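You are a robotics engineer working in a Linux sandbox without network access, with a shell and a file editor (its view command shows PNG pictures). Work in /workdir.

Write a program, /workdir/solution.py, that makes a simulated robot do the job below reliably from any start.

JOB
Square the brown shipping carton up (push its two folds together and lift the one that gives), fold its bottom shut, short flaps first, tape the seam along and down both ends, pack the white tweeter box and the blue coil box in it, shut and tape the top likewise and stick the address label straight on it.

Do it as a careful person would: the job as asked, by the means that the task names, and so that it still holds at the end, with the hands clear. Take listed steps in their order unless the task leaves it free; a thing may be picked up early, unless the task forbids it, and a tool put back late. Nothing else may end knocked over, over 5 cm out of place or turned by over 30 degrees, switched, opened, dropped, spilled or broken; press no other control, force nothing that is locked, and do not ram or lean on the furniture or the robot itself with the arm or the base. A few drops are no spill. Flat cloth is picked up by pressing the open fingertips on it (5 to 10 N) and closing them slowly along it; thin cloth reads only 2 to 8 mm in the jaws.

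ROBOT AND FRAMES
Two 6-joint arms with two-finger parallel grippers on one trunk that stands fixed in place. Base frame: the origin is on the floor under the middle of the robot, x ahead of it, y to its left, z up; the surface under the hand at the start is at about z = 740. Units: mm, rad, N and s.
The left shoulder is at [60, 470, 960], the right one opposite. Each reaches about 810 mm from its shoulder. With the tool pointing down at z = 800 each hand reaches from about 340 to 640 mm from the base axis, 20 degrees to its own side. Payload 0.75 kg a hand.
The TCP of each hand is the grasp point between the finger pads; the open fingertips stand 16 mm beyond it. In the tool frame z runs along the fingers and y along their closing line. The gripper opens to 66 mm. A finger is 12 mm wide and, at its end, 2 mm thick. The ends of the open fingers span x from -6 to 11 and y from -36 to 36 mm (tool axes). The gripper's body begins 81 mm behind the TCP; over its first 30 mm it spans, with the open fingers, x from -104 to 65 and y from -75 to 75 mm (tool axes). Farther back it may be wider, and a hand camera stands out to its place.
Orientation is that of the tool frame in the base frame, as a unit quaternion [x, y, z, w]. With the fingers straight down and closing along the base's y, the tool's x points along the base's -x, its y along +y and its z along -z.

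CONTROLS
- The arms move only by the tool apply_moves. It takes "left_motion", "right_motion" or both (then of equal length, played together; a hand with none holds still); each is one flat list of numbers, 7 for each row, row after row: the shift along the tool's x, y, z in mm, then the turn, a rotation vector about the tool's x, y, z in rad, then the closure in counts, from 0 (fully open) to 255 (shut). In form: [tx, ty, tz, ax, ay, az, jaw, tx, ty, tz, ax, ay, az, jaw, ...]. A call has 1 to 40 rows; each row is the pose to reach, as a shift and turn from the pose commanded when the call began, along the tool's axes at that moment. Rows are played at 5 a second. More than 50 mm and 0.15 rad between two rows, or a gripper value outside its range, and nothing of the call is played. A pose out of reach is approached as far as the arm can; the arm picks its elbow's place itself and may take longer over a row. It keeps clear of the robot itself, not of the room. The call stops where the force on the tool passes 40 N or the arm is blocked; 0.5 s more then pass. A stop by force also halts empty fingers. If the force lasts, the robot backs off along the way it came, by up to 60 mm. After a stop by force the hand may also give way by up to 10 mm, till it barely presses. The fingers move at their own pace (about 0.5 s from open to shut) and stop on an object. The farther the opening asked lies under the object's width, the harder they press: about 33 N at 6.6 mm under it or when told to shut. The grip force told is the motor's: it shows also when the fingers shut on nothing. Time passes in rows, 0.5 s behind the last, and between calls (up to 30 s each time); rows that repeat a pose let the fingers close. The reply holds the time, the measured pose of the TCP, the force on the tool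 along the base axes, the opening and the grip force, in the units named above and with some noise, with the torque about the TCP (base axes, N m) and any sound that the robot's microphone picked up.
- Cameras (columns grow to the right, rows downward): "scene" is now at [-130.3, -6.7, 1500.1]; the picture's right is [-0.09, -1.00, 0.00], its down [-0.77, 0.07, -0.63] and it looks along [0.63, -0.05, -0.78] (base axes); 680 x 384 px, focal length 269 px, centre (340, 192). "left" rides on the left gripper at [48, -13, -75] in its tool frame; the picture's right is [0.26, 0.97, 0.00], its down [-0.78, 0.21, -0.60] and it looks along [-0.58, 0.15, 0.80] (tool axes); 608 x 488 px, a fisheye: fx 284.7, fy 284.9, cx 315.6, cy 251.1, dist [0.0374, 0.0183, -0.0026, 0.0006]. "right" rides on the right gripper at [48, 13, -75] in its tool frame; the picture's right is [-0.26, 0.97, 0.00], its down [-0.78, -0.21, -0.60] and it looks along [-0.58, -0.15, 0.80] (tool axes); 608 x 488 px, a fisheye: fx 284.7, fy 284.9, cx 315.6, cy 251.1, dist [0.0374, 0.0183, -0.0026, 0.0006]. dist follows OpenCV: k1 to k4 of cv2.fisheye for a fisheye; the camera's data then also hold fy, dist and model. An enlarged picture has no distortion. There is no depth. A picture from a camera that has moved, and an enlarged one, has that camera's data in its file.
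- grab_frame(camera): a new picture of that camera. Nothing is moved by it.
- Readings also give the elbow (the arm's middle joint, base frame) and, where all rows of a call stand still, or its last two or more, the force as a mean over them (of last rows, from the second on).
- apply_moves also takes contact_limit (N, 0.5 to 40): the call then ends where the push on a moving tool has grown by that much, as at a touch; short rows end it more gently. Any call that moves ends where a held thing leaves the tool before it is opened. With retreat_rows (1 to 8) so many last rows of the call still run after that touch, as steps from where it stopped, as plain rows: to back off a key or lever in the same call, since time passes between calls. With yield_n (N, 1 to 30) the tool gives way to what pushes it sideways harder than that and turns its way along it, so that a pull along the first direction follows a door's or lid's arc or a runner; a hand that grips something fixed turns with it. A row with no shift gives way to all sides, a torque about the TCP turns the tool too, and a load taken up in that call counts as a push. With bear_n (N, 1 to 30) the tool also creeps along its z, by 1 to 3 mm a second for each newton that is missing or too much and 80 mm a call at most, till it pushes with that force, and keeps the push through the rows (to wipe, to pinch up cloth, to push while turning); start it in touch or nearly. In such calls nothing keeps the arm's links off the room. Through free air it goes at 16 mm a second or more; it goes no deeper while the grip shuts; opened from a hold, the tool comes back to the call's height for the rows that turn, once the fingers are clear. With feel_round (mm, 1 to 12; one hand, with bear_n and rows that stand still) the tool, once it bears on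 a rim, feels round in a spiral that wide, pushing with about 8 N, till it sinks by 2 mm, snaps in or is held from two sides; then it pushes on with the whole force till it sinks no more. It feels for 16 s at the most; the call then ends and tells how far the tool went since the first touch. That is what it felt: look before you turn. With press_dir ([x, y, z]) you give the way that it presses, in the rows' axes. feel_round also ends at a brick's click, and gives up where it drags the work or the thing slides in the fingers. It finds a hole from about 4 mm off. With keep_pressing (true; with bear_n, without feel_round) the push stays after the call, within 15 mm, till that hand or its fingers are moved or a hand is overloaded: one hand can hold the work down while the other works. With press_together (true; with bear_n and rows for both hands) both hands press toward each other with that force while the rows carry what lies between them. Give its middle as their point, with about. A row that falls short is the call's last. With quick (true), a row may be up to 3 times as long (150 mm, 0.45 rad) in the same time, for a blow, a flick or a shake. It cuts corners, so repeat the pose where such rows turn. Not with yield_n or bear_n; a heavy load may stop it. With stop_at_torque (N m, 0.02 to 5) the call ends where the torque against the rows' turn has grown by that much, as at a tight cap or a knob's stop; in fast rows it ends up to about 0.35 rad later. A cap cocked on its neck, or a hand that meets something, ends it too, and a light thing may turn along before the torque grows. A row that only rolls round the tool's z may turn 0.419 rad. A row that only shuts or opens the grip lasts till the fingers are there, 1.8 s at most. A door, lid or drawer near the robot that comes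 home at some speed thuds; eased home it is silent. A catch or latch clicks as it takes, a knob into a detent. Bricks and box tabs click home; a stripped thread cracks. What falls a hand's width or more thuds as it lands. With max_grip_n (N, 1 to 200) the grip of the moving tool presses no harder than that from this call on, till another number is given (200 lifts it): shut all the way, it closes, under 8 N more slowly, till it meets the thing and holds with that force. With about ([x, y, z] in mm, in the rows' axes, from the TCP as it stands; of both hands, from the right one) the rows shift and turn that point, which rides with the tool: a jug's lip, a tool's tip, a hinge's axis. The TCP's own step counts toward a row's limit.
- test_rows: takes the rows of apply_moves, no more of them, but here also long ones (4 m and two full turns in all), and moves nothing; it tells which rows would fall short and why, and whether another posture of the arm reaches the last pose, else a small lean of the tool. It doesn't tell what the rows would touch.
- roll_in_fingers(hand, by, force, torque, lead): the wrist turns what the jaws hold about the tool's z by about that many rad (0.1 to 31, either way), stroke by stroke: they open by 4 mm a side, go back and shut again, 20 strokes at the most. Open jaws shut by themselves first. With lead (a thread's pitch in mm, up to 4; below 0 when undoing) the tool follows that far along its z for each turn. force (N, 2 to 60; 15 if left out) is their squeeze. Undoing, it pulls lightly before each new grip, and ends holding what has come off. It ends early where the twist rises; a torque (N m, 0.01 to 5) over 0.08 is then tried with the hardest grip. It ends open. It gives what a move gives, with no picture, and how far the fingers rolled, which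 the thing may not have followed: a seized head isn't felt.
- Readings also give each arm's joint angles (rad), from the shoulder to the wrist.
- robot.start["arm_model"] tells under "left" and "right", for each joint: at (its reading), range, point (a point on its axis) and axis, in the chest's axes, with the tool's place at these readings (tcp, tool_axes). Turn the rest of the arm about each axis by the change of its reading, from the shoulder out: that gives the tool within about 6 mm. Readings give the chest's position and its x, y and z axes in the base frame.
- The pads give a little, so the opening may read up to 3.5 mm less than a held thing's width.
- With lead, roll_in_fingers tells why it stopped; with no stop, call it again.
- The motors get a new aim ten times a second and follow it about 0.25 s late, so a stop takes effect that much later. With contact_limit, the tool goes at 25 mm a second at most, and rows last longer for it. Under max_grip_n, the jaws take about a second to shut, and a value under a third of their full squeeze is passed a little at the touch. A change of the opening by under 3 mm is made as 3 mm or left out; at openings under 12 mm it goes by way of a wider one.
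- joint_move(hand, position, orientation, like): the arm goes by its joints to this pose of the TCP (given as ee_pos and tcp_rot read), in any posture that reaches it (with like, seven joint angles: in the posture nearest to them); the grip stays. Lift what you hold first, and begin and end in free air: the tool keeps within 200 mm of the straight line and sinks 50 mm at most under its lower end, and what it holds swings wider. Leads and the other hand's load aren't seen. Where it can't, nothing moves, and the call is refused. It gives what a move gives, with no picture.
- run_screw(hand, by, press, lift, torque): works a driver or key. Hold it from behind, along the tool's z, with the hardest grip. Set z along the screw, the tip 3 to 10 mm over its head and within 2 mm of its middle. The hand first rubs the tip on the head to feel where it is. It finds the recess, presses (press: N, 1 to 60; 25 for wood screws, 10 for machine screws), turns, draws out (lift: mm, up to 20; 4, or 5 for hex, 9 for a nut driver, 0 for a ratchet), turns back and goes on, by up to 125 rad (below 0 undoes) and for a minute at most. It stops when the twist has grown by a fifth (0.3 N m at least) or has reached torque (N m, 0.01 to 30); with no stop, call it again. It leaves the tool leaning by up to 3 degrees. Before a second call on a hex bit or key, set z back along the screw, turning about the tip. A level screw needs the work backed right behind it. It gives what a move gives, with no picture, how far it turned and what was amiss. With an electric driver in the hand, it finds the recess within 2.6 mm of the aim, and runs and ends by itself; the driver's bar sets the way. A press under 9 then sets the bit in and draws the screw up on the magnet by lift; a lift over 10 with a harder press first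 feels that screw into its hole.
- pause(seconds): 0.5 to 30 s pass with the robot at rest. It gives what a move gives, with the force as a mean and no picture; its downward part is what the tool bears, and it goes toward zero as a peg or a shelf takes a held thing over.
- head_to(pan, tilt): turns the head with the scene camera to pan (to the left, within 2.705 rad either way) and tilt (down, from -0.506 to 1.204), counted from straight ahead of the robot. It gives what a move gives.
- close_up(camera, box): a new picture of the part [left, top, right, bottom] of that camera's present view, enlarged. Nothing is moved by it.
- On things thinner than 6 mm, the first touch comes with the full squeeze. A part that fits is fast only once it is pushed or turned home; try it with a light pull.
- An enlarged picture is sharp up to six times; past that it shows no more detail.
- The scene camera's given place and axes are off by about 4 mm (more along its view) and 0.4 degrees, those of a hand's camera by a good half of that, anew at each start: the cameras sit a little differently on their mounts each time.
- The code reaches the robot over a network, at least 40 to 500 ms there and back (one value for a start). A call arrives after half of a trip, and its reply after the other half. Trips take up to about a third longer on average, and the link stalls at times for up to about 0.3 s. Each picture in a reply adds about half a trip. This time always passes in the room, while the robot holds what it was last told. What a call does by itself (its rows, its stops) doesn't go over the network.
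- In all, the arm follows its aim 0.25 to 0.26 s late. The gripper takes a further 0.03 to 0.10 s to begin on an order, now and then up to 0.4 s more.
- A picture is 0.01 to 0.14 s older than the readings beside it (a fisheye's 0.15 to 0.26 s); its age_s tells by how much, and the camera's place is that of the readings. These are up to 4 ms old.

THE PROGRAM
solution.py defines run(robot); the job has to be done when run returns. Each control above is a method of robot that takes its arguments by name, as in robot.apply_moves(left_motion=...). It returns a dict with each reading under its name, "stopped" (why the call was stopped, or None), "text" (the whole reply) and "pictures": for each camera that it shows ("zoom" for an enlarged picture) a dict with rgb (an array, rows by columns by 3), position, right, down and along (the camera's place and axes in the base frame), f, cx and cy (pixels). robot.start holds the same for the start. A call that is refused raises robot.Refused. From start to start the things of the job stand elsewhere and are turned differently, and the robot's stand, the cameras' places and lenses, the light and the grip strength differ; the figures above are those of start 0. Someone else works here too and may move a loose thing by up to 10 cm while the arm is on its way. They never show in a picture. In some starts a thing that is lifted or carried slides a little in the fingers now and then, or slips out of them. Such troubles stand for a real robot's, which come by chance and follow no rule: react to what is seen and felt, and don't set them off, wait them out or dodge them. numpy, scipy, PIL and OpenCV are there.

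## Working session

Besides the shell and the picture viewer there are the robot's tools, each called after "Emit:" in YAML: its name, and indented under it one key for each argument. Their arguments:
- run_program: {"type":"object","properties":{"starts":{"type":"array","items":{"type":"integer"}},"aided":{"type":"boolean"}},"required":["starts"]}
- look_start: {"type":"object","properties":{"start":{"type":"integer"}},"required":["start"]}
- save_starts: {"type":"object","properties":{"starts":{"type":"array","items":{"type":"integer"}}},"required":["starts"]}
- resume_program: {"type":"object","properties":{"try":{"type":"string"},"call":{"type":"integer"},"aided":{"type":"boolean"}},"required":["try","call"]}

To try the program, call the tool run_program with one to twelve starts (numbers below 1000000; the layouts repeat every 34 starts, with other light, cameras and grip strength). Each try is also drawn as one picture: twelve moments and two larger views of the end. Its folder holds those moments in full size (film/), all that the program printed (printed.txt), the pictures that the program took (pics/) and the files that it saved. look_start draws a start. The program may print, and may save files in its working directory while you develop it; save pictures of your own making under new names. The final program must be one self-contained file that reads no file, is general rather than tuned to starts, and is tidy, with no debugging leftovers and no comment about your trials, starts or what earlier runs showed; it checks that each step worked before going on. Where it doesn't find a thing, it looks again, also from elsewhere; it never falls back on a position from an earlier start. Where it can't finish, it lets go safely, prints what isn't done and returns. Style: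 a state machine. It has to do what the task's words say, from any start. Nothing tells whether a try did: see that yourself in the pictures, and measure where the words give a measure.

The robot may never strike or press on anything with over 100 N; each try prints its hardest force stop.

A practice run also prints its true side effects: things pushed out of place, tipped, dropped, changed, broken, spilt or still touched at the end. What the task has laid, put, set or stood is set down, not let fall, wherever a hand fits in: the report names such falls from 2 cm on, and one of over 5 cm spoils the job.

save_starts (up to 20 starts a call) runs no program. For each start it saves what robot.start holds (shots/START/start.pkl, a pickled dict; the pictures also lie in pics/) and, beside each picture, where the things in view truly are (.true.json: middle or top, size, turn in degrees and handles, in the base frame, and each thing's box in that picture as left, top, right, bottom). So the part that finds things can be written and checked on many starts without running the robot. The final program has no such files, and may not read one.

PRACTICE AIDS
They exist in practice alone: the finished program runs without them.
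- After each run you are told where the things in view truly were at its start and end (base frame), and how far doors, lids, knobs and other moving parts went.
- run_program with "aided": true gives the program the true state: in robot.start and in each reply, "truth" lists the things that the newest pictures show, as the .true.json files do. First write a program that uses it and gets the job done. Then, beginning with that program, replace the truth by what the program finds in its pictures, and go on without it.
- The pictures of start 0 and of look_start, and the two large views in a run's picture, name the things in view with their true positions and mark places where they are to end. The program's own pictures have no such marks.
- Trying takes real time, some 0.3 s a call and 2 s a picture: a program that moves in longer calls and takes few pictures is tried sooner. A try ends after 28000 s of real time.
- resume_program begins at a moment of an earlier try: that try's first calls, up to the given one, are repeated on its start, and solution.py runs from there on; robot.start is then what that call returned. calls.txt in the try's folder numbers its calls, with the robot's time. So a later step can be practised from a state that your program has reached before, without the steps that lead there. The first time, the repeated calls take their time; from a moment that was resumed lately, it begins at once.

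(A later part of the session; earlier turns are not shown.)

View /workdir/runs/119_start73/film.png

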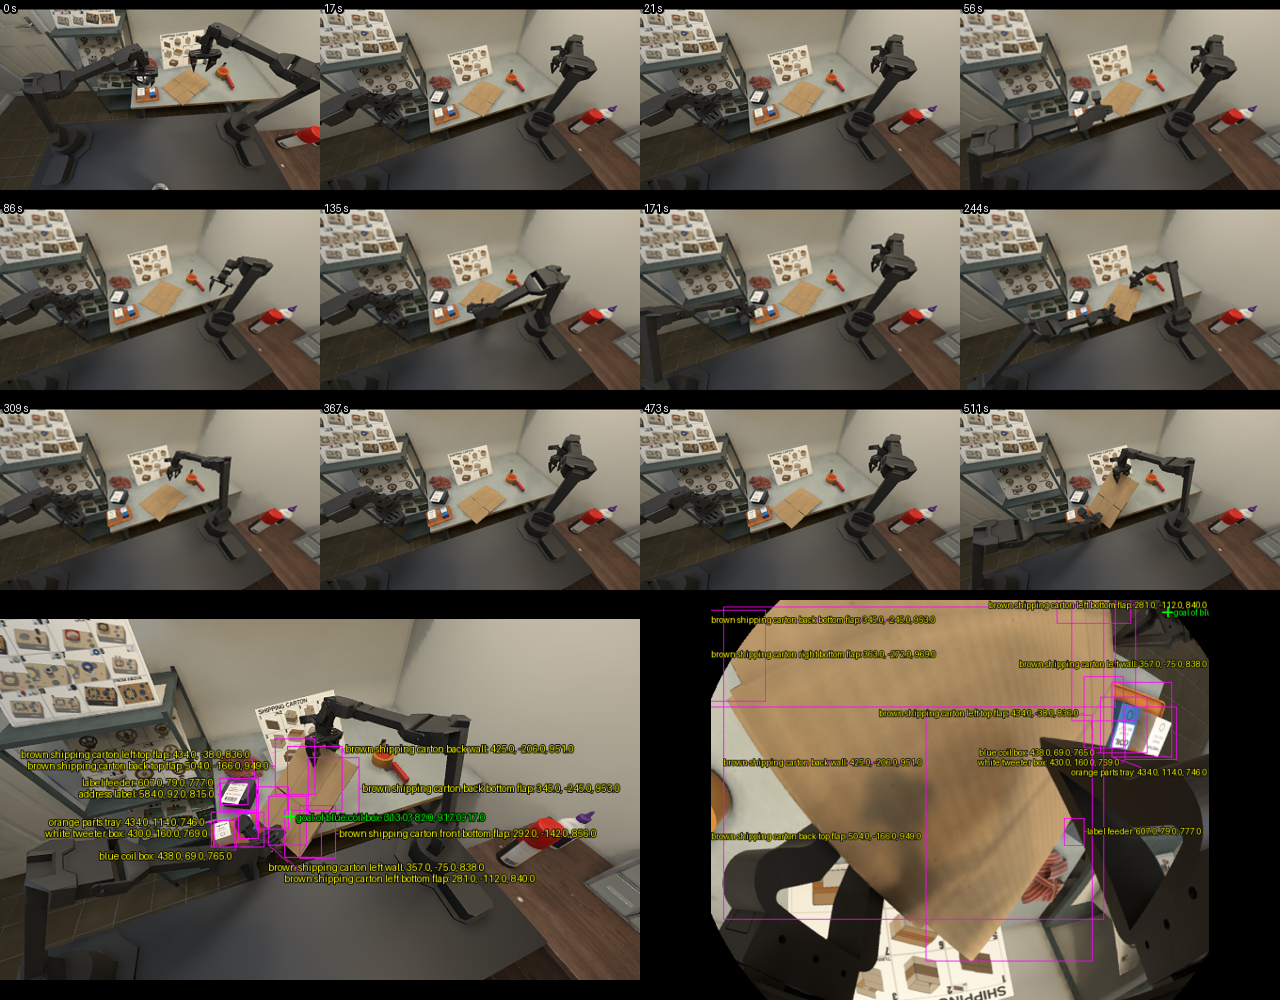

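```bash
cd /workdir; ls; ls runs | tail -30; wc -l src/*; cat tools/build.py; cat src/z_dev.py
```

```text
__pycache__
dev
pics
runs
scratch
shots
solution.py
src
start0
tools
x
112_start34
112_start37
112_start40
112_start43
112_start54
112_start55
112_start57
112_start60
112_start63
112_start64
112_start66
112_start67
113_start57
114_start57
115_start37
116_start57
117_start57
118_start57
119_start69
119_start70
119_start73
119_start76
119_start79
119_start80
119_start81
119_start86
119_start92
119_start93
119_start96
119_start99
   246 src/a_geometry.py
   266 src/b_vision.py
   105 src/c_things.py
   215 src/d_rig.py
   284 src/e_scene.py
   224 src/f_plans.py
   254 src/g_planner.py
   526 src/h_job.py
   153 src/z_dev.py
  2273 total
"""build.py -> final solution.py ; build.py x/EXP.py -> with the dev layer and an experiment appended"""
import sys,glob,py_compile
parts=sorted(glob.glob('/workdir/src/[a-y]_*.py'))
if len(sys.argv)>1: parts+=['/workdir/src/z_dev.py']+sys.argv[1:]
open('/workdir/solution.py','w').write(''.join(open(p).read() for p in parts))
py_compile.compile('/workdir/solution.py',doraise=True)


# ---------------------------------------------------------------- development layer
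import pickle, time, io, types, os
np.set_printoptions(precision=0, suppress=True, linewidth=200)
TRUTH = {}
DEV = dict(resume=None, stop=None, verbose=(), tries=1, state=None, patch=None)
G = globals(); lying_gun = resting_gun
def slim(p): return {**p, 'maps': {}}
def F(v): return ','.join('%.0f' % x for x in np.ravel(v))
LOG = []
def log(*a):
    line = ' '.join(str(x) for x in a); LOG.append(line)
    open('log.txt', 'a').write(line + '\n')
_call = Rig.call
def _counted(self, control, **kw):
    r = _call(self, control, **kw)
    self.calls = getattr(self, 'calls', 0) + 1
    if 'out of reach' in r.get('text', ''): log('  TEXT', self.calls, [l for l in r['text'].split('\n') if 'out of reach' in l])
    self.last = {k: v for k, v in r.items() if k.endswith('force') or k == 'clock'}
    if r.get('truth'):
        for t in r['truth']: TRUTH[t['name'].replace('brown shipping carton', 'C').strip()] = t
    return r
Rig.call = _counted
class _P(pickle.Pickler):
    def persistent_id(s, o):
        if o is s.robot: return 'ROBOT'
        if isinstance(o, (type, types.FunctionType)) and G.get(getattr(o, '__name__', '')) is o: return o.__name__
class _U(pickle.Unpickler):
    def persistent_load(s, k): return s.robot if k == 'ROBOT' else G[k]
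def save(job, name):
    if job.rig.view: job.rig.view = slim(job.rig.view)
    with open(name, 'wb') as f: p = _P(f); p.robot = job.rig.robot; p.dump(job)
def load(robot, name):
    with open(name, 'rb') as f: u = _U(f); u.robot = robot; return u.load()
def truth_line():
    T = TRUTH; s = ' '.join('%s%s=%.0f' % (k.split()[1][0], k.split()[2][0], t['now']) for k, t in sorted(T.items()) if 'now' in t and k[0] == 'C' and abs(t['now']) > 1.5)
    if 'C' in T: s += ' C %s y%.0f t%.0f' % (F(T['C']['centre']), T['C']['yaw'], T['C']['tilt'])
    if 'C inside' in T: s += ' I %s' % F(T['C inside']['top'])
    return s
_move = Rig.move
def peek(rig):
    TRUTH.clear(); c = JOB[0].things[CARTON]; rig.look(SCENE, c.corners + Z * 20); log('     T', rig.calls, truth_line())
JOB = []
def _logged_move(self, plan, *a, **k):
    n = len(next(iter(plan.values())))
    if JOB[0].entering in DEV.get('trace', ()) and n > 1 and not a and type(self.robot).__name__ != 'Mock':
        for i in range(n): _logged_move(self, part(plan, i, i + 1), **k); peek(self)
        return
    try: _move(self, plan, *a, **k)
    except Trouble as e: log('  !', self.calls, str(e)[:110]); raise
    finally:
        if not getattr(self, 'quiet', 0):
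            log('  m', self.calls, *['%s %s lag %s g%.0f F%s' % (h[0], F(self.arms[h].pose.place + self.arms[h].pose.axes @ TIP), F(self.arms[h].lag), self.arms[h].gap, F(self.last.get(h + '_ft_force', 0))) for h in plan])
Rig.move = _logged_move
_advance = Rig.advance
def _logged_advance(self, hand, *a, **k):
    self.quiet = 1
    try: r = _advance(self, hand, *a, **k)
    finally: self.quiet = 0
    log('  adv', self.calls, r, *['%s %s lag %s F%s' % (h[0], F(self.arms[h].pose.place + self.arms[h].pose.axes @ TIP), F(self.arms[h].lag), F(self.last.get(h + '_ft_force', 0))) for h in (hand, k.get('against')) if h])
    return r
Rig.advance = _logged_advance
_match = Scene.match
def _logged_match(self, thing, pictures, *a):
    f = _match(self, thing, pictures, *a); name = [k for k, t in self.things.items() if t is thing]
    log('  see', self.rig.calls, name[0][:6] if name else '', F(f.values), '%.2f/%d' % (f.share, f.count), truth_line() if name == [CARTON] else ''); TRUTH.clear()
    save_fit(self, thing, pictures, f)
    return f
def save_fit(self, thing, pictures, f):
    with open('fit%d.pkl' % self.rig.calls, 'wb') as o:
        p = _P(o); p.robot = self.rig.robot; p.dump((thing, [{**slim(q), 'rgb': cv2.imencode('.png', q['rgb'])[1]} for q in pictures], self.in_front(thing), f))
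Scene.match = _logged_match
_measure = Scene.measure
def _logged_measure(self, hand, held, solids_at):
    G['fit'] = (lambda *a, **k: FITS.append((a, _fit(*a, **k))) or FITS[-1][1])
    try: held = _measure(self, hand, held, solids_at); return held
    finally:
        G['fit'] = _fit; aim, h = self.rig.arms[hand].aim, held; A = aim.axes @ h.axes; r = aim.place + aim.axes @ h.place; (a, f) = FITS.pop()
        s = '  %s %d %.2f/%d in %s at %s lean %.0f side %.0f' % (solids_at.__name__, self.rig.calls, f.share, f.count, F(h.place), F(r), np.degrees(np.arccos(-A[2, 0])), np.degrees(np.arcsin(A[2, 2 if hand == RIGHT else 1])))
        g = TRUTH.get('red tape gun') if hand == RIGHT else None
        if g: s += ' err %s' % F(r + A @ vec(-141.5, 50.5, 0) - g['centre'])
        if hand == LEFT: g = TRUTH.get('address label', {}); s += ' az %.1f T %s %s %s' % (wrap(azimuth(A[:, 1]), 180), g.get('centre'), g.get('yaw'), g.get('tilt'))
        log(s); solids, pics = a[0](f.values)
        with open('held%d.pkl' % self.rig.calls, 'wb') as o:
            p = _P(o); p.robot = self.rig.robot; p.dump((solids, [{**slim(q), 'rgb': cv2.imencode('.png', q['rgb'])[1]} for q in pics], a[3], f))
_fit, FITS = fit, []
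Scene.measure = _logged_measure
class Halt(BaseException): pass
_let_go = Job.let_go
def _counted_let_go(self):
    import sys, traceback
    if not isinstance(sys.exc_info()[1], Trouble): print('BUG', traceback.format_exc()[-600:])
    _let_go(self); DEV['tries'] -= 1
    if DEV['tries'] <= 0: raise Halt
Job.let_go = _counted_let_go
def _wrap(name):
    f = getattr(Job, name)
    @functools.wraps(f)
    def state(self):
        self.entered = getattr(self, 'entered', 0) + 1
        key = '%s%s' % (name, '' if self.on_flaps else '2'); n = self.rig.calls = getattr(self.rig, 'calls', 0)
        self.entering = name; save(self, 'm%d.pkl' % n)
        log('STATE', key, n, 't=%.0f' % getattr(self.rig, 'last', {}).get('clock', 0)); print(key, n, end=' | ')
        if DEV['stop'] and key in DEV['stop'] and self.entered > self.first: raise Halt
        return f(self)
    setattr(Job, name, state)
def states():
    import re
    return [k for k in 'survey make_room lay_out push_open take_fold raise_fold find_carton overbend stand_up fold_short fold_long hold_flaps take_gun tape check_tape lay_over pack take_label lay_label press_label tidy_up find_gun topple_gun fetch_gun shove_gun'.split() + DEV.get('more', []) if hasattr(Job, k)]
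def mock_up(robot):
    V, edges = pickle.load(open('/workdir/scratch/layouts.pkl', 'rb'))[robot.number]
    M = {CARTON: flat_carton, PARTS_TRAY: tray, 'white': functools.partial(box, 'white'), 'blue': functools.partial(box, 'blue'), TAPE_GUN: resting_gun, FEEDER: feeder}
    def survey(self): self.things.update({k: Thing(m, V[k]) for k, m in M.items()}); self.front, self.left, self.back = edges
    def soft(ok, what):
        if not ok and any(w in what for w in ('no room', 'reach', 'cannot follow', 'free way', 'come to its')): raise Trouble(what)
    Scene.survey = survey; Scene.calibrate = lambda s: None; Scene.glance = lambda s, *a, **k: True; G['check'] = soft
    def adv(self, hand, way, distance, *a, **k):
        d = 22 if k.get('against') else min(14, distance) if distance < 60 else 40
        self.shift(hand, way * d); return d
    Rig.advance = adv; Scene.measure = lambda s, hand, held, m: held; G['save'] = lambda *a: None
    for k, v in DEV.get('mock', {}).items(): setattr(Job, k, v)
_wrapped = []
def run(robot):
    open('log.txt', 'w')
    if not _wrapped: _wrapped.extend(_wrap(k) for k in states())
    if (type(robot).__name__ == 'Mock'): mock_up(robot)
    if DEV.get('marks') and not (type(robot).__name__ == 'Mock'):
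        def miss(m):
            j = load(robot, '/workdir/runs/' + m + '.pkl')
            return sum(norm(j.arms[h].reading[0] - robot.start[h + '_ee_pos']) for h in HANDS)
        m = min(DEV['marks'], key=miss); DEV.update(resume=m, **DEV['marks'][m]); print(m, 'miss %.1f' % miss(m))
    if DEV['resume'] and not (type(robot).__name__ == 'Mock'):
        job = load(robot, '/workdir/runs/' + DEV['resume'] + '.pkl'); job.entered -= 1
        for arm in job.arms.values():
            arm.read(robot.start)
            if not hasattr(arm, 'play'): arm.play, arm.trim = vec((0.12, 1.1, 0.38, 0.1, 0.2, 0.18), (0, -0.5, -0.1, 0, -0.1, 0)), np.zeros((2, 6))
        if not hasattr(job, 'stroked'):
            job.stroked, job.way_down = False, None
            for k, t in job.things.items():
                t.kept = 4 if getattr(t.model, 'func', 0) is lying_carton else 3
                if getattr(t.model, 'func', 0) is standing_carton: t.values, t.spread = np.delete(t.values, 3), np.delete(t.spread, 3)
                if t.model is shut_carton: t.values, t.spread = t.values[:3], t.spread[:3]
            if job.gun_home is None: job.gun_home = job.things[TAPE_GUN].values.copy()
            if job.held_gun: job.way_down = gun_plan(job.gun_home)[RIGHT][::-1]
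        state = getattr(job, DEV['state'] or job.entering)
    else: job = Job(robot); state = job.survey
    JOB[:] = [job]
    job.first = getattr(job, 'entered', 0) + 1
    if DEV['patch']: DEV['patch'](job)
    try: job.run(state)
    except Halt: pass
    print('calls', job.rig.calls)
```

```bash
cd /workdir; cat src/h_job.py | head -420
```

```text
# ---------------------------------------------------------------- the job

STEPS = SQUARE, BOTTOM, PACK, TOP, STICK, TIDY = ('square the carton', 'shut the bottom', 'pack the boxes', 'shut the top',
                                                  'stick the label on straight', 'put the tray back')
TRIES = 8
# After trouble a state begins anew, or these earlier ones do.
FALLBACK = {**dict.fromkeys(('push_open', 'take_fold', 'raise_fold', 'overbend', 'stand_up', 'fold_short', 'fold_long', 'lay_over'),
                            'find_carton'),
            **dict.fromkeys(('take_gun', 'tape', 'topple_gun', 'fetch_gun', 'shove_gun'), 'find_gun'), 'check_tape': 'hold_flaps'}


class Job:
    """The state machine. Each state does one step, checks it and returns the next state; after trouble the hands
    let go and the state begins anew, with a fresh look."""

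    def __init__(self, robot):
        self.rig = Rig(robot)
        self.scene = Scene(self.rig)
        self.planner = Planner(self.scene)
        self.things, self.arms = self.scene.things, self.rig.arms
        self.on_flaps = True            # the carton stands on its top flaps while its bottom is shut
        self.halves = 0                 # how many halves of the seam are taped
        self.stroked = False            # tape has been laid, but not looked at
        self.packed = []
        self.tray_home = self.gun_home = self.held_gun = self.way_down = self.pinch = None
        self.done = set()

    def run(self, state):
        tries = collections.Counter()
        while state:
            step = state.__name__, self.on_flaps, self.halves, len(self.packed)
            tries[step] += 1
            if tries[step] > TRIES:
                break
            try:
                state = state()
            except Exception as trouble:        # whatever went wrong, the hands let go safely
                print(f'{state.__name__}: {trouble}')
                self.let_go()
                state = getattr(self, FALLBACK.get(state.__name__, state.__name__))
        with contextlib.suppress(Trouble):
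            if TIDY not in self.done and self.tray_home is not None:
                self.tidy_up()
        with contextlib.suppress(Trouble):
            self.scene.park(*HANDS)
        left = [step for step in STEPS if step not in self.done]
        print(f'Not done: {", ".join(left)}.' if left else 'The job is done.')

    def let_go(self):
        """Sets down what the right hand holds; opens the fingers a little and draws the hands back."""
        right = self.arms[RIGHT]
        for _ in range(3):
            with contextlib.suppress(Trouble):
                if right.holds and self.held_gun:
                    self.rig.move({RIGHT: [drawn_back(right.pose)]})
                    self.lay_gun_down()
                elif right.holds:
                    self.rig.advance(RIGHT, -Z, 240, step=5)
                    self.rig.grip(RIGHT, min(right.gap + 25, OPEN))
                    self.rig.shift(RIGHT, Z * 60)
        self.held_gun, self.scene.free_hands = None, HANDS
        things = [TABLE_TOP, *self.scene.solids()]
        near = {hand: arm.pose._replace(gap=min(arm.gap + 12, OPEN)) for hand, arm in self.arms.items()
                if clearance(hull(arm.pose), things) < 40}
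        for poses in (near, {hand: drawn_back(pose) for hand, pose in near.items()}) if near else ():
            with contextlib.suppress(Trouble):
                self.rig.move({hand: [pose] for hand, pose in poses.items()}, max_grip_n=200)

    # ------------------------------------------------------------ what several states need

    @property
    def carton(self):
        return self.things[CARTON].values

    @property
    def unpacked(self):
        return [name for name in BOXES if name not in self.packed]

    def lying(self, values):
        return Thing(functools.partial(lying_carton, shut=BOTTOM in self.done), values, [10], 4)

    def standing(self, values, on_flaps, short=0, long=0):
        return Thing(functools.partial(standing_carton, on_flaps=on_flaps), [*values[:3], short, short, long, long], [8] * 4)

    def reach_for(self, name, planner):
        def plan_for(values):
            rating, plan = planner(values)
            check(rating > -1, f'the {name} is out of reach')
            return plan

        return self.scene.reach_for(name, plan_for)

    def locate_tray(self):
        """Finds the tray, and the boxes that it has taken along."""
        before = self.things[PARTS_TRAY].values
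        values = self.scene.locate(PARTS_TRAY).values
        for name in self.unpacked:
            self.things[name].values = self.things[name].values + values - before
            self.scene.glance(name, SCENE, reach=30)
        return values

    def slide_tray(self, goal):
        """The left hand slides the tray, with what is in it, to the goal."""
        start = self.things[PARTS_TRAY].values
        if norm((goal - start)[:2]) < 12:
            return
        plan = self.reach_for(PARTS_TRAY, lambda values: self.planner.sliding(values, vec(*goal[:2], values[2])))
        self.rig.move(part(plan, 1, 2))
        self.rig.settle(LEFT)
        self.rig.move(part(plan, 2, 3), step=6)
        depth = self.rig.advance(LEFT, -Z, 22, lag=2.5, step=2)
        check(depth, 'the fingertips do not find the table')
        self.rig.shift(LEFT, Z * 6)
        check(2 < self.rig.grip(LEFT, 0, 15) < 9, "the tray's rim was missed")
        self.rig.shift(LEFT, -Z * 5)
        self.rig.move(offset(part(plan, 3, 4), {LEFT: Z * (1 - depth)}), step=8)
        self.rig.grip(LEFT, 17)
        self.rig.move(part(plan, 4))
        self.things[PARTS_TRAY].values = vec(*goal[:2], start[2])
        for name in self.unpacked:
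            self.things[name].values = self.things[name].values + at(goal - start, 0)
        self.scene.park(LEFT)
        check(norm((self.locate_tray() - goal)[:2]) < 15, 'the tray did not come along')

    def squeeze(self, plan):
        """The left hand comes to its wall, and the right one presses the carton against it; gives the rest of the plan."""
        self.rig.move(part(plan, 1, 2))
        self.rig.settle(*HANDS)
        self.rig.move({LEFT: plan[LEFT][2:3]}, step=4)
        gone = self.rig.advance(RIGHT, unit(plan[RIGHT][2].place - plan[RIGHT][1].place), 44, lag=7, against=LEFT)
        check(gone, 'the fingertips do not meet the carton')
        tips = {hand: np.array([pose.place + pose.axes @ TIP for pose in poses]) for hand, poses in plan.items()}
        ways = [unit(right - left) * (gone - 14) for left, right in zip(tips[LEFT], tips[RIGHT])]
        return {LEFT: plan[LEFT][3:], RIGHT: [shifted(pose, -way) for pose, way in zip(plan[RIGHT], ways)][3:]}

    def bring(self, room_at, spots, what):
        """Unless there is room where the carton stands, slides and turns it, stroke by stroke, to a spot with room."""
        carrying, goal = functools.partial(self.planner.carrying, on_flaps=self.on_flaps), None
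        for strokes in range(9):
            here = self.scene.locate(CARTON).values[:3]
            if room_at(here) > (0 if strokes and apart(here, goal) < 15 else 3 - strokes / 3):
                return
            if goal is None:
                if self.planner.free(body(WORK_SPOTS[0]), CARTON, FEEDER) < 12:
                    self.slide_tray(self.planner.tray_away(self.locate_tray()))
                goal = choose(spots, lambda spot: least(rating(spot) for rating in (self.planner.stands, room_at)), what)
            end = self.planner.stroke(self.carton[:3], goal, TURNING_SPOTS, body, carrying)
            plan = self.squeeze(self.reach_for(CARTON, lambda values: carrying(values[:3], end)))
            self.rig.move(part(plan, 0, -1), step=8, angle=0.07)
            self.things[CARTON].values[:3] = end
            self.rig.move(part(plan, -1), step=20)
        raise Trouble('the carton does not come to its spot')

    def bring_to_work(self):
        self.bring(functools.partial(self.planner.work_room, on_flaps=self.on_flaps), WORK_SPOTS, 'fold and tape the carton')

    def check_shut(self, hand):
        """The long flaps are shut if the fingertips that press on them are at the height of the walls."""
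        height = self.arms[hand].tip[2] - wall_middle(self.on_flaps) - LONG_HINGE
        check(-8 < height < 10, 'the long flaps do not lie shut')

    # ------------------------------------------------------------ states: squaring up

    def survey(self):
        for hand in HANDS:
            self.rig.take_over(hand)
        self.things.clear()
        self.scene.park(*HANDS)
        self.rig.turn_head(-0.35, 0.85)
        self.scene.survey()
        self.scene.calibrate()
        self.tray_home, self.gun_home = (self.scene.locate(name).values.copy() for name in (PARTS_TRAY, TAPE_GUN))
        return self.make_room

    def make_room(self):
        self.slide_tray(self.planner.tray_away(self.locate_tray()))
        return self.lay_out

    def lay_out(self):
        """Slides the flat carton to where both hands reach its folds."""
        for strokes in range(9):
            if self.planner.flat_room(self.scene.locate(CARTON).values) > 3 - strokes / 3:
                return self.push_open
            end = self.planner.stroke(self.carton, self.planner.flat_spot(self.carton), FLAT_SPOTS, flat_carton, self.planner.dragging)
            plan = self.reach_for(CARTON, lambda values: self.planner.dragging(values, end))
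            self.rig.move(part(plan, 1, 2))
            depths = {hand: self.rig.advance(hand, -Z, 36, lag=8 if hand == LEFT else 5.5) for hand in plan}
            check(all(depths.values()), 'the fingertips do not meet the carton')
            plan = offset(plan, {hand: Z * (10 - depth) for hand, depth in depths.items()})
            self.rig.move(part(plan, 2, -1), step=8)
            self.things[CARTON].values = end
            self.rig.move(part(plan, -1), step=20)
        raise Trouble('the flat carton does not come to its spot')

    def flank(self, plan):
        """Takes the hands down beside the folds, the left one to the table."""
        self.rig.move(part(plan, 1, 2))
        self.rig.settle(*HANDS)
        check(self.rig.advance(LEFT, -Z, 21, lag=2.5), 'the left fingertips do not find the table')

    def push_open(self):
        """Pushes the folds together, and lifts the right one as it gives."""
        self.flank(self.reach_for(CARTON, lambda values: self.planner.squaring(opened(values, 0))))
        frame, left, right = Frame(opened(self.carton, 0)), self.arms[LEFT], self.arms[RIGHT]
        check(self.rig.advance(RIGHT, -Z, 21, lag=2.5), 'the right fingertip does not find the table')
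        self.rig.shift(RIGHT, Z * (right.lag[2] + 7))
        self.rig.settle(RIGHT)
        self.rig.shift(RIGHT, -frame.u * 12)
        check(self.rig.advance(RIGHT, -frame.u, 48, lag=14, stall=0.3), 'the folds were missed')
        self.rig.move({RIGHT: [shifted(right.aim, Z * 24), shifted(right.aim, Z * 27 - frame.u * 7)]}, step=4)
        fold = (left.aim.place + left.aim.axes @ TIP - frame.middle) @ frame.u
        self.things[CARTON] = self.lying([*frame(fold + LENGTH / 2 + 2)[:2], frame.yaw, 12])
        return self.raise_fold

    def take_fold(self):
        """Takes up the carton again where it has sprung back, part of the way or all of it."""
        flat = vec(*Frame(self.carton)(WIDTH / 2)[:2], self.carton[2])
        if self.carton[3] < 10 and self.planner.flat_room(flat) < -3:
            self.things[CARTON] = Thing(flat_carton, flat)
            return self.lay_out
        self.flank(self.reach_for(CARTON, self.planner.squaring))
        self.rig.move({RIGHT: [on_arc(Frame(self.carton), self.carton[3], push, -5) for push in (-8, 12)]}, step=4)
        return self.raise_fold

    def raise_fold(self):
        frame = Frame(self.carton)
        arc = ((20, 22), (28, 16), (36, 12), (45, 9), (55, 7), (65, 5), (76, 4), (86, 3))
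        self.rig.move({RIGHT: [on_arc(frame, shear, push) for shear, push in arc if shear >= min(self.carton[3] + 5, 86)]}, step=10)
        self.carton[3] = 86
        check(self.scene.glance(CARTON, SCENE, reach=30) and self.carton[3] > 70, 'the carton has not risen')
        return self.overbend

    def overbend(self):
        """Bends the creases well past square, and holds them there, so that they spring back to square."""
        frame = Frame(self.carton)
        check(self.rig.advance(RIGHT, -Z, 30, step=2), 'the finger does not meet the carton')
        start = self.arms[RIGHT].aim.place - on_arc(frame, self.carton[3], 0).place
        self.rig.shift(LEFT, Z * 8 - frame.u * 10)
        self.scene.park(LEFT)
        self.rig.move({RIGHT: [shifted(on_arc(frame, shear, 0), start) for shear in (*range(90, 131, 5), 132)]}, step=10)
        self.rig.wait(90)
        self.rig.move({RIGHT: [on_arc(frame, shear, 3) for shear in (128, 120, 110, 100, 95)] + [on_arc(frame, 90, -5, 70)]}, step=10)
        self.carton[3] = 90
        check(self.scene.glance(CARTON, SCENE) and abs(self.carton[3] - 90) < 6, 'the carton is not square')
        self.done.add(SQUARE)
        return self.stand_up

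    def find_carton(self):
        """Looks how the carton has come to rest, and goes on from there."""
        self.scene.park(*HANDS)
        place, upended = self.carton[:3], BOTTOM not in self.done
        if SQUARE not in self.done:
            cases = [(self.lying([*place, shear]), self.take_fold) for shear in (5, 30, 55, 85)]
        elif upended or PACK in self.done:
            cases = [(self.standing(place, upended), self.fold_short), (self.lying([*place, 90]), self.stand_up),
                     *((self.standing(place, upended, 90, long), self.fold_long) for long in (0, SPRUNG))]
        else:
            cases = [(self.standing(place, False), self.pack), (self.lying([*place, 90]), self.stand_up),
                     (self.standing(place, True, 90, 90), self.lay_over)]
        state = cases[self.scene.tell(CARTON, [thing for thing, _ in cases], 200, 48)][1]
        self.on_flaps = upended or state == self.lay_over
        return state

    def stand_up(self):
        """Takes the lying carton by its upper long flap, and stands it with that end up."""
        goal = self.planner.standing_spot(self.carton, self.on_flaps)
        plan = self.reach_for(CARTON, lambda values: self.planner.raising(values, goal, self.on_flaps))
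        self.rig.move(part(plan, 1, 2))
        self.rig.settle(RIGHT)
        self.rig.move(part(plan, 2, 3))
        self.rig.move(part(plan, 3, 4), step=5, rest=5, max_grip_n=200)
        check(0.8 < self.arms[RIGHT].gap < 12, 'the flap was missed')
        self.things[CARTON] = self.standing(goal, self.on_flaps)
        self.rig.carry(RIGHT, plan[RIGHT][4:7], step=10, angle=0.07)
        self.rig.advance(RIGHT, -Z, 70, step=4)
        self.rig.grip(RIGHT, 30)
        self.rig.shift(RIGHT, Z * 75)
        self.scene.park(RIGHT)
        check(self.scene.glance(CARTON, SCENE), 'the carton does not stand')
        return self.fold_short if self.on_flaps else self.pack

    # ------------------------------------------------------------ states: shutting an end

    def fold_short(self):
        self.bring_to_work()
        plan = self.reach_for(CARTON, lambda values: self.planner.short_flaps(values, self.on_flaps))
        self.rig.move(part(plan, 1, 2), max_grip_n=200)
        self.rig.settle(*HANDS)
        self.rig.move(part(plan, 2, -5), step=8)
        for k in (-5, -4, -3):
            with contextlib.suppress(Stopped):
                self.rig.move(part(plan, k, k + 1), rest=4)
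        self.rig.move(part(plan, -3), step=15)
        self.carton[3:5] = 90
        return self.fold_long

    def fold_long(self):
        plan = self.reach_for(CARTON, lambda values: self.planner.long_flaps(values, self.on_flaps))
        self.rig.move(part(plan, 1, 2))
        self.rig.settle(*HANDS)
        self.rig.move(part(plan, 2), step=6)
        for hand in HANDS:
            self.rig.advance(hand, -Z, 30, lag=2.5)
            self.check_shut(hand)
        clear = wall_middle(self.on_flaps) + LONG_HINGE + 78
        self.rig.move({hand: [raised(hand, arm.aim, clear, 0)] for hand, arm in self.arms.items()})
        return self.hold_flaps

    def hold_flaps(self):
        """Brings the half of the seam that is not taped to the right, and holds the flaps down with the left hand."""
        self.carton[5:7] = 90 if self.halves else SPRUNG
        self.scene.park(RIGHT)
        self.bring_to_work()
        self.scene.park(RIGHT)
        plan = self.reach_for(CARTON, lambda values: (0, {LEFT: [hold_pose(values, self.on_flaps, up) for up in (75, 15)]}))
        self.rig.settle(LEFT)
        self.rig.move(part(plan, 1), step=8)
        self.rig.advance(LEFT, -Z, 51, lag=9)
        self.check_shut(LEFT)
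        self.carton[5:7] = 90
        return self.take_gun

    def take_gun(self):
        self.scene.free_hands = [RIGHT]
        plan = self.reach_for(TAPE_GUN, self.planner.arming)
        check(self.scene.glance(CARTON, SCENE, reach=30), 'the carton is not where it was held')
        if apart(self.things[TAPE_GUN].values, self.gun_home) > 50:
            self.gun_home = self.things[TAPE_GUN].values[:3]
        self.raise_gun(plan, gun_plan(self.gun_home))
        return self.tape

    def grip_handle(self, plan):
        self.rig.move({RIGHT: [shifted(plan[RIGHT][1], Z * 15)]})
        self.rig.settle(RIGHT)
        self.rig.move(part(plan, 1, 2), step=5)
        check(15 < self.rig.grip(RIGHT, 0) < 30, "the tape gun's handle was missed")

    def raise_gun(self, plan, way_down):
        self.grip_handle(plan)
        del self.things[TAPE_GUN]
        self.held_gun, self.way_down = IN_LINE, way_down[RIGHT][::-1]
        self.rig.carry(RIGHT, plan[RIGHT][2:], step=15, angle=0.08, rest=4)

    def lay_gun_down(self):
        *arc, down, above = self.way_down
        self.rig.carry(RIGHT, [*arc, down._replace(gap=0)], step=15, angle=0.08)
        self.rig.grip(RIGHT, OPEN)
        self.things[TAPE_GUN], self.held_gun = Thing(resting_gun, self.gun_home), None
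        self.rig.move({RIGHT: [above]})

    def tape(self):
        """Tapes from the middle of the seam to its right end, and down that end."""
        for first, last in ((0, 2), (2, 3), (3, 7), (7, 8), (8, None)):
            check(self.arms[RIGHT].holds, 'the tape gun is not in the hand')
            self.held_gun = self.scene.measure(RIGHT, self.held_gun, gun)
            self.rig.move(roller_plan(self.carton, self.on_flaps, self.held_gun, ROLLER_WAY[first:last]), step=8, angle=0.06, rest=4)
        self.stroked = True
        self.lay_gun_down()
        self.rig.move({LEFT: [hold_pose(self.carton, self.on_flaps, 70)]})
        self.scene.free_hands = HANDS
        return self.check_tape

    def find_gun(self):
        """Looks how the gun has come to rest, in case it has slipped from the hand."""
        self.scene.park(*HANDS)
        self.scene.tell(TAPE_GUN, [Thing(resting_gun, [*self.gun_home, *rest], [4, 8]) for rest in GUN_RESTS], 330, 180)
        values = self.things[TAPE_GUN].values
        values[2] = wrap(values[2])
        if values[4]:
            return self.topple_gun
        if values[3] or apart(values, self.gun_home) > 40:
            return self.fetch_gun
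        return self.check_tape if self.stroked else self.hold_flaps

    def topple_gun(self):
        plan = self.reach_for(TAPE_GUN, self.planner.toppling)
        self.rig.move(part(plan, 1, 2))
        self.rig.settle(RIGHT)
        self.rig.move(part(plan, 2), step=8)
        return self.find_gun

    def fetch_gun(self):
        """Takes the gun up and lays it on its plate: in its place, or turned if the wrist cannot do it in one go."""
        lying = self.things[TAPE_GUN].values

        def ways(roll, swing):
            return self.planner.fetching(lying, roll), self.planner.fetching(self.gun_home + Z * swing, roll + lying[3])

        options = [(roll, swing) for swing in (0, 45, -45, 90, -90) for roll in (lying[3], lying[3] + 180)]
        room_left, (roll, swing) = best(options, lambda option: min(rating for rating, _ in ways(*option)), 2)
        if room_left < 0:
            return self.shove_gun
        way_down = ways(roll, swing)[1][1]
        self.raise_gun(self.reach_for(TAPE_GUN, lambda values: self.planner.fetching(values, roll)), way_down)
        self.scene.travel(RIGHT, self.way_down[0])
        self.lay_gun_down()
        return self.find_gun

    def shove_gun(self):
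        plan = self.reach_for(TAPE_GUN, lambda values: self.planner.shoving(values, self.gun_home))
        self.grip_handle(plan)
        self.rig.move(part(plan, 2, -1), step=8)
        self.rig.grip(RIGHT, OPEN)
        self.rig.move(part(plan, -1))
        return self.find_gun

    def check_tape(self):
        self.stroked = False
        frame = Frame(self.scene.locate(CARTON).values)
        top = wall_middle(self.on_flaps) - TABLE + LONG_HINGE
        self.scene.travel(RIGHT, view_pose(self.carton, self.on_flaps), rest=6)
        picture = self.rig.look(RIGHT)
        check(taped(picture, [frame(along, 0, top) for along in range(0, 101, 10)], frame.v), 'the seam is not taped')
        check(taped(picture, [frame(LENGTH / 2 + CARD, 0, top - down) for down in range(15, 41, 5)], frame.v),
              'the tape does not run down the end')
        self.halves += 1
        if self.halves == 1:
            self.carton[2] -= 180
```

```bash
cd /workdir; sed -n 420,530p src/h_job.py; cat src/d_rig.py
```

```text
            self.carton[2] -= 180
            return self.hold_flaps
        self.halves = 0
        self.done.add(BOTTOM if self.on_flaps else TOP)
        return self.lay_over if self.on_flaps else self.take_label

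    def lay_over(self):
        self.bring(lambda carton: self.planner.lying_spot(carton)[0] * 2, WORK_SPOTS, 'lay the carton over')
        lying = self.planner.lying_spot(self.carton[:3])[1]
        plan = self.squeeze(self.reach_for(CARTON, lambda values: self.planner.tipping(values, lying)))
        self.rig.move(plan, step=8, angle=0.06)
        for hand in HANDS:      # a fingertip that has dug into the card comes free as the fingers open
            self.rig.grip(hand, OPEN)
        self.on_flaps = False
        self.things[CARTON] = self.lying(lying)
        self.scene.park(*HANDS)
        check(self.scene.glance(CARTON, SCENE), 'the carton does not lie on its side')
        return self.stand_up

    # ------------------------------------------------------------ states: packing and labelling

    def pack(self):
        name = self.unpacked[0]
        floor = TABLE + 4 + sum(BOXES[other][2] for other in self.packed)
        self.scene.locate(CARTON)
        self.slide_tray(self.planner.tray_near(self.locate_tray(), self.carton))
        plan = self.reach_for(name, lambda values: self.planner.packing(name, values, self.carton, floor))
        self.rig.move({RIGHT: [shifted(plan[RIGHT][1], Z * 32)]})
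        self.rig.settle(RIGHT)
        self.rig.move(part(plan, 1, 2), step=6)
        check(abs(self.rig.grip(RIGHT, 0, 10) - BOXES[name][0]) < 5, f'the {name} box was missed')
        self.rig.carry(RIGHT, plan[RIGHT][2:6], step=15)
        check(abs(self.arms[RIGHT].gap - BOXES[name][0]) < 5, f'the {name} box has slipped')
        self.rig.move(part(plan, 6), step=3)
        self.rig.grip(RIGHT, OPEN)
        self.rig.move({RIGHT: [plan[RIGHT][4]._replace(gap=OPEN)]})
        self.packed.append(name)
        del self.things[name]
        if self.unpacked:
            return self.pack
        self.done.add(PACK)
        return self.fold_short

    def take_label(self):
        self.scene.park(*HANDS)
        self.things[CARTON] = Thing(shut_carton, self.carton[:3])
        pinches = self.planner.pinches(self.scene.locate(FEEDER).values)
        self.bring(lambda carton: self.planner.labelling(carton, pinches)[0], LABEL_SPOTS, 'stick the label on')
        self.pinch = self.planner.labelling(self.carton, pinches)[1]
        plan = self.reach_for(FEEDER, lambda values: self.planner.peeling(values, *self.pinch))
        self.rig.move(part(plan, 1, 2))
        self.rig.settle(LEFT)
        self.rig.move(part(plan, 2, 3), step=4)
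        self.rig.grip(LEFT, 0)
        self.rig.move(part(plan, 4), step=5)
        return self.lay_label

    def lay_label(self):
        """The left hand lays the label down as the cameras guide it; the right one holds it while the left lets go."""
        held, roll = pinched(*self.pinch), self.pinch[1]
        spot = label_spot(self.carton)
        self.scene.travel(LEFT, self.planner.laying(spot, held, roll)[1][LEFT][0])
        self.scene.travel(RIGHT, view_pose(spot, False))
        check(self.scene.glance(CARTON, SCENE, RIGHT), 'the carton is not in its place')
        spot = label_spot(self.carton)
        for _ in range(2):
            self.rig.settle(LEFT)
            held = self.scene.measure(LEFT, held, label)
            plan = self.planner.laying(spot, held, roll)[1]
            self.rig.move(part(plan, 0, 1), rest=4)
        self.rig.move(part(plan, 1, 6), step=4)
        self.scene.travel(RIGHT, dab_pose(spot, 20, 70))
        self.dab(spot, 20)
        self.rig.move(part(plan, 6), step=4)
        self.scene.park(LEFT)
        self.rig.shift(RIGHT, Z * 50)
        self.things[STUCK_LABEL] = Thing(stuck_label, spot)
        return self.press_label

    def press_label(self):
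        self.scene.park(RIGHT)
        check(self.scene.glance(STUCK_LABEL, SCENE, reach=40), 'the label is not on the carton')
        spot = self.things[STUCK_LABEL].values
        self.scene.travel(RIGHT, dab_pose(spot, 48, 50))
        for along in (48, -15, -48):
            self.dab(spot, along)
            self.rig.shift(RIGHT, Z * 30)
        self.scene.park(RIGHT)
        self.scene.locate(CARTON)
        check(self.scene.glance(STUCK_LABEL, SCENE, reach=40), 'the label is not on the carton')
        if abs(self.things[STUCK_LABEL].yaw - self.carton[2]) < 5:
            self.done.add(STICK)
        return self.tidy_up

    def dab(self, spot, along):
        self.rig.move({RIGHT: [dab_pose(spot, along, 25), dab_pose(spot, along, 8)]})
        self.rig.advance(RIGHT, -Z, 24, lag=3)

    def tidy_up(self):
        self.scene.park(RIGHT)
        self.slide_tray(self.tray_home)
        self.done.add(TIDY)


def run(robot):
    job = Job(robot)
    job.run(job.survey)


# ---------------------------------------------------------------- the robot

SCENE = 'scene'
SHOULDER_LIFT = np.eye(6)[1]


class Stopped(Trouble):
    """The robot ended a move early."""


def corrected(picture, errors):
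    """The picture with its camera's true place. Errors: six joint offsets, then the mount's shift and turn."""
    read = true = Pose(np.zeros(3), np.eye(3))
    if picture['camera'] in HANDS:
        read, true = (forward(picture['camera'], picture['joints'] + offsets) for offsets in (0, errors[:6]))
    place, axes = picture['given']
    right, down, along = (true.axes @ matrix(errors[9:]) @ read.axes.T @ axes).T
    return {**picture, 'position': true.place + true.axes @ (read.axes.T @ (place - read.place) + errors[6:9]),
            'right': right, 'down': down, 'along': along}


class Arm:
    """One arm: the pose wanted (aim), the pose sent for it, and where the hand has got to."""

    def __init__(self, hand, reply):
        self.hand, self.errors = hand, np.zeros(12)
        self.play = vec((0.12, 1.1, 0.38, 0.1, 0.2, 0.18), (0, -0.5, -0.1, 0, -0.1, 0))     # friction and sag
        self.read(reply)
        self.restart(OPEN)

    def read(self, reply):
        self.joints = np.delete(reply[self.hand + '_joint angles'], 2)
        self.gap = reply[self.hand + '_finger_gap']
        self.reading = vec(*reply[self.hand + '_ee_pos']), vec(*reply[self.hand + '_tcp_rot'])

    def restart(self, gap):
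        """After a stop the robot counts its rows from where the hand is."""
        self.aim, self.sent = self.pose._replace(gap=gap), forward(self.hand, self.joints)
        self.slack, self.trim = np.zeros(6), np.zeros((2, 6))

    def recalibrate(self, errors):
        self.aim = forward(self.hand, inverse(self.hand, self.aim) + (errors - self.errors)[:6])._replace(gap=self.aim.gap)
        self.errors = errors

    @property
    def pose(self):
        return forward(self.hand, self.joints + self.errors[:6])

    @property
    def tip(self):
        return self.pose.place + self.pose.axes @ TIP

    @property
    def lag(self):
        return self.pose.place - self.aim.place

    @property
    def holds(self):
        return self.aim.gap == 0 and self.gap > 1.5

    def command(self, pose):
        """Takes a new aim, and gives the pose to send for it: one that leads by the joints' friction and sag."""
        q = inverse(self.hand, pose)
        travel = np.degrees(q - inverse(self.hand, self.aim))
        self.aim, self.slack = pose, np.clip(self.slack + np.clip(travel / 0.12, -1.2, 1.2), -1, 1)
        far = (norm(wrist(self.hand, pose)[:2]) - 450) / 100
        friction, sag = self.play + self.trim + np.outer((0.2, -0.3), SHOULDER_LIFT) * far
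        lead = np.radians(self.slack * friction + sag)
        return forward(self.hand, q + lead - self.errors[:6])._replace(gap=pose.gap)

    def shortfall(self):
        """The friction and the sag that would explain what the hand, at rest in free air, misses its aim by."""
        miss = np.clip(np.degrees(inverse(self.hand, self.aim) - self.joints - self.errors[:6]), -1, 1)
        return vec(self.slack, np.ones(6)) * miss * (np.abs(self.slack) > 0.9), miss


class Rig:
    """The robot's controls, in the base frame and calibrated."""

    def __init__(self, robot):
        self.robot = robot
        self.arms = {hand: Arm(hand, robot.start) for hand in HANDS}
        self.head_errors, self.view = np.zeros(12), None

    def call(self, control, **arguments):
        try:
            reply = getattr(self.robot, control)(**arguments)
        except self.robot.Refused as refusal:
            raise Trouble(f'{control} was refused: {refusal}') from None
        if 'left_joint angles' in reply:
            for arm in self.arms.values():
                arm.read(reply)
        return reply

    def take_over(self, hand):
        """A small move by the joints makes the robot count its rows from where the hand is."""
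        place, rotation = self.arms[hand].reading
        place = place + Z * 10 + unit(at(SHOULDER[hand] - place, 0)) * 30
        self.call('joint_move', hand=hand, position=place.tolist(), orientation=rotation.tolist())
        self.arms[hand].restart(self.arms[hand].aim.gap)

    def wait(self, seconds):
        for part in np.diff(np.linspace(0, seconds, int(np.ceil(seconds / 30)) + 1)):
            self.call('pause', seconds=float(part))

    def move(self, plan, step=12.0, angle=0.1, rest=2, **options):
        """Takes each hand of the plan through its poses, in time with the other, and rests there for some rows."""
        aims = {hand: [self.arms[hand].aim] for hand in plan}
        for goals in zip(*plan.values()):
            n = max(steps(aims[hand][-1], goal, step, angle) for hand, goal in zip(plan, goals))
            for path, goal in zip(aims.values(), goals):
                start = path[-1]
                goal = goal._replace(gap=start.gap) if goal.gap is None else goal
                path += [between(start, goal, k / n) for k in range(1, n + 1)]
        for hand, path in aims.items():
            limit = min(room(hand, path[0]), 0) - 3
            check(all(room(hand, pose) > limit for pose in path[1:]), f'the {hand} hand cannot follow its path')
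        rows = {hand: [self.arms[hand].sent] for hand in plan}
        for poses in list(zip(*aims.values()))[1:]:
            goals = [self.arms[hand].command(pose) for hand, pose in zip(plan, poses)]
            n = max(steps(path[-1], goal, 48, 0.145) for path, goal in zip(rows.values(), goals))
            for path, goal in zip(rows.values(), goals):
                path += [between(path[-1], goal, k / n) for k in range(1, n + 1)]
        rows = {hand: path[1:] + path[-1:] * rest for hand, path in rows.items()}
        for first in range(0, len(rows[hand]), 40):
            self.send({hand: path[first:first + 40] for hand, path in rows.items()}, options)

    def send(self, rows, options):
        motions = {}
        for hand, path in rows.items():
            place, axes, _ = self.arms[hand].sent
            motions[hand + '_motion'] = [float(x) for pose in path for x in (
                *(axes.T @ (pose.place - place)), *rotvec(axes.T @ pose.axes), round(255 * (1 - pose.gap / OPEN)))]
        reply = self.call('apply_moves', **motions, **options)
        short = re.search(r'(\w+) hand out of reach.*?row (\d+)(?:.*?short by ([\d.]+) mm)?', reply['text'])
        for hand, arm in self.arms.items():
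            if reply['stopped'] or short and hand in rows:
                arm.restart(rows[hand][-1].gap if hand in rows else arm.aim.gap)
        if reply['stopped']:
            raise Stopped(reply['stopped'])
        for hand, path in rows.items():
            self.arms[hand].sent = path[int(short[2]) - 1 if short else -1]
        if short:       # the robot counts its next rows from as far as the arm could go
            arm = self.arms[short[1]]
            arm.sent = shifted(arm.sent, -unit(wrist(arm.hand, arm.sent)) * float(short[3] or 0))
            raise Stopped(short[0])

    def carry(self, hand, poses, **options):
        """Takes a hand that holds something through the poses; after a stop it goes on from where it is."""
        arm, path = self.arms[hand], filled([self.arms[hand].aim, *poses])[1:]
        for _ in range(2):
            with contextlib.suppress(Stopped):
                return self.move({hand: poses}, **options)
            check(arm.holds, f'the {hand} hand has lost what it held')
            poses = path[np.argmin([norm(pose.place - arm.aim.place) for pose in path]):]
        self.move({hand: poses}, **options)

    def shift(self, hand, by, gap=None, **options):
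        self.move({hand: [shifted(self.arms[hand].aim, by, gap)]}, **options)

    def grip(self, hand, gap, force=200):
        """Opens or shuts the fingers, and gives the opening that they have come to."""
        self.shift(hand, 0, gap, rest=7, max_grip_n=force)
        return self.arms[hand].gap

    def settle(self, *hands):
        for _ in range(3):
            off = [self.arms[hand] for hand in hands if norm(self.arms[hand].lag) > 1.5]
            if not off:
                break
            for arm in off:
                change, miss = arm.shortfall()
                arm.trim += 0.4 * change
                arm.slack = np.where(np.abs(miss) > 0.12, np.sign(miss), arm.slack)
            self.move({arm.hand: [arm.aim] for arm in off})

    def advance(self, hand, way, distance, lag=4.0, step=3.0, stall=0.6, against=None):
        """Moves a hand along the way till it stalls, missing that share of each step, and has fallen behind by `lag`;
        gives how far, or None. What a hand that it presses against gives way counts too."""
        def behind():
            return ((self.arms[against].lag if against else 0) - self.arms[hand].lag) @ way

        if way[2] < -0.9:       # near its shoulder an arm is much stiffer upward
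            give = (norm((self.arms[hand].tip - SHOULDER[hand])[:2]) / 450) ** 2 / 2.5
            step, lag = min(step, 10 * give), min(lag, 17 * give)
        for gone in np.arange(step, distance + step, step):
            before = behind()
            self.shift(hand, way * step, rest=1)
            if gone == step or behind() - before < stall * step:
                free = behind()
            if behind() - free > lag:
                return gone
        return None

    def turn_head(self, pan, tilt):
        self.call('head_to', pan=pan, tilt=tilt)
        self.view = self.look(SCENE)

    def look(self, camera, points=None):
        """A calibrated picture; the scene camera zooms in on the points."""
        if points is None or camera != SCENE:
            picture = self.call('grab_frame', camera=camera)['pictures'][camera]
        else:
            pixels, size = project(self.view, points), vec(*self.view['rgb'].shape[1::-1])
            half = size / 2 * np.clip((np.ptp(pixels, axis=0) + 24) / size, 1 / 5, 1).max()
            middle = np.clip((pixels.min(0) + pixels.max(0)) / 2, half, size - half)
            box = [int(round(x)) for x in (*(middle - half), *(middle + half))]
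            picture = self.call('close_up', camera=camera, box=box)['pictures']['zoom']
        axes = np.stack([picture['right'], picture['down'], picture['along']], 1)
        picture = {**picture, 'camera': camera, 'given': (vec(*picture['position']), axes), 'maps': {}}
        if camera == SCENE:
            return corrected(picture, self.head_errors)
        return corrected({**picture, 'joints': self.arms[camera].joints}, self.arms[camera].errors)
```

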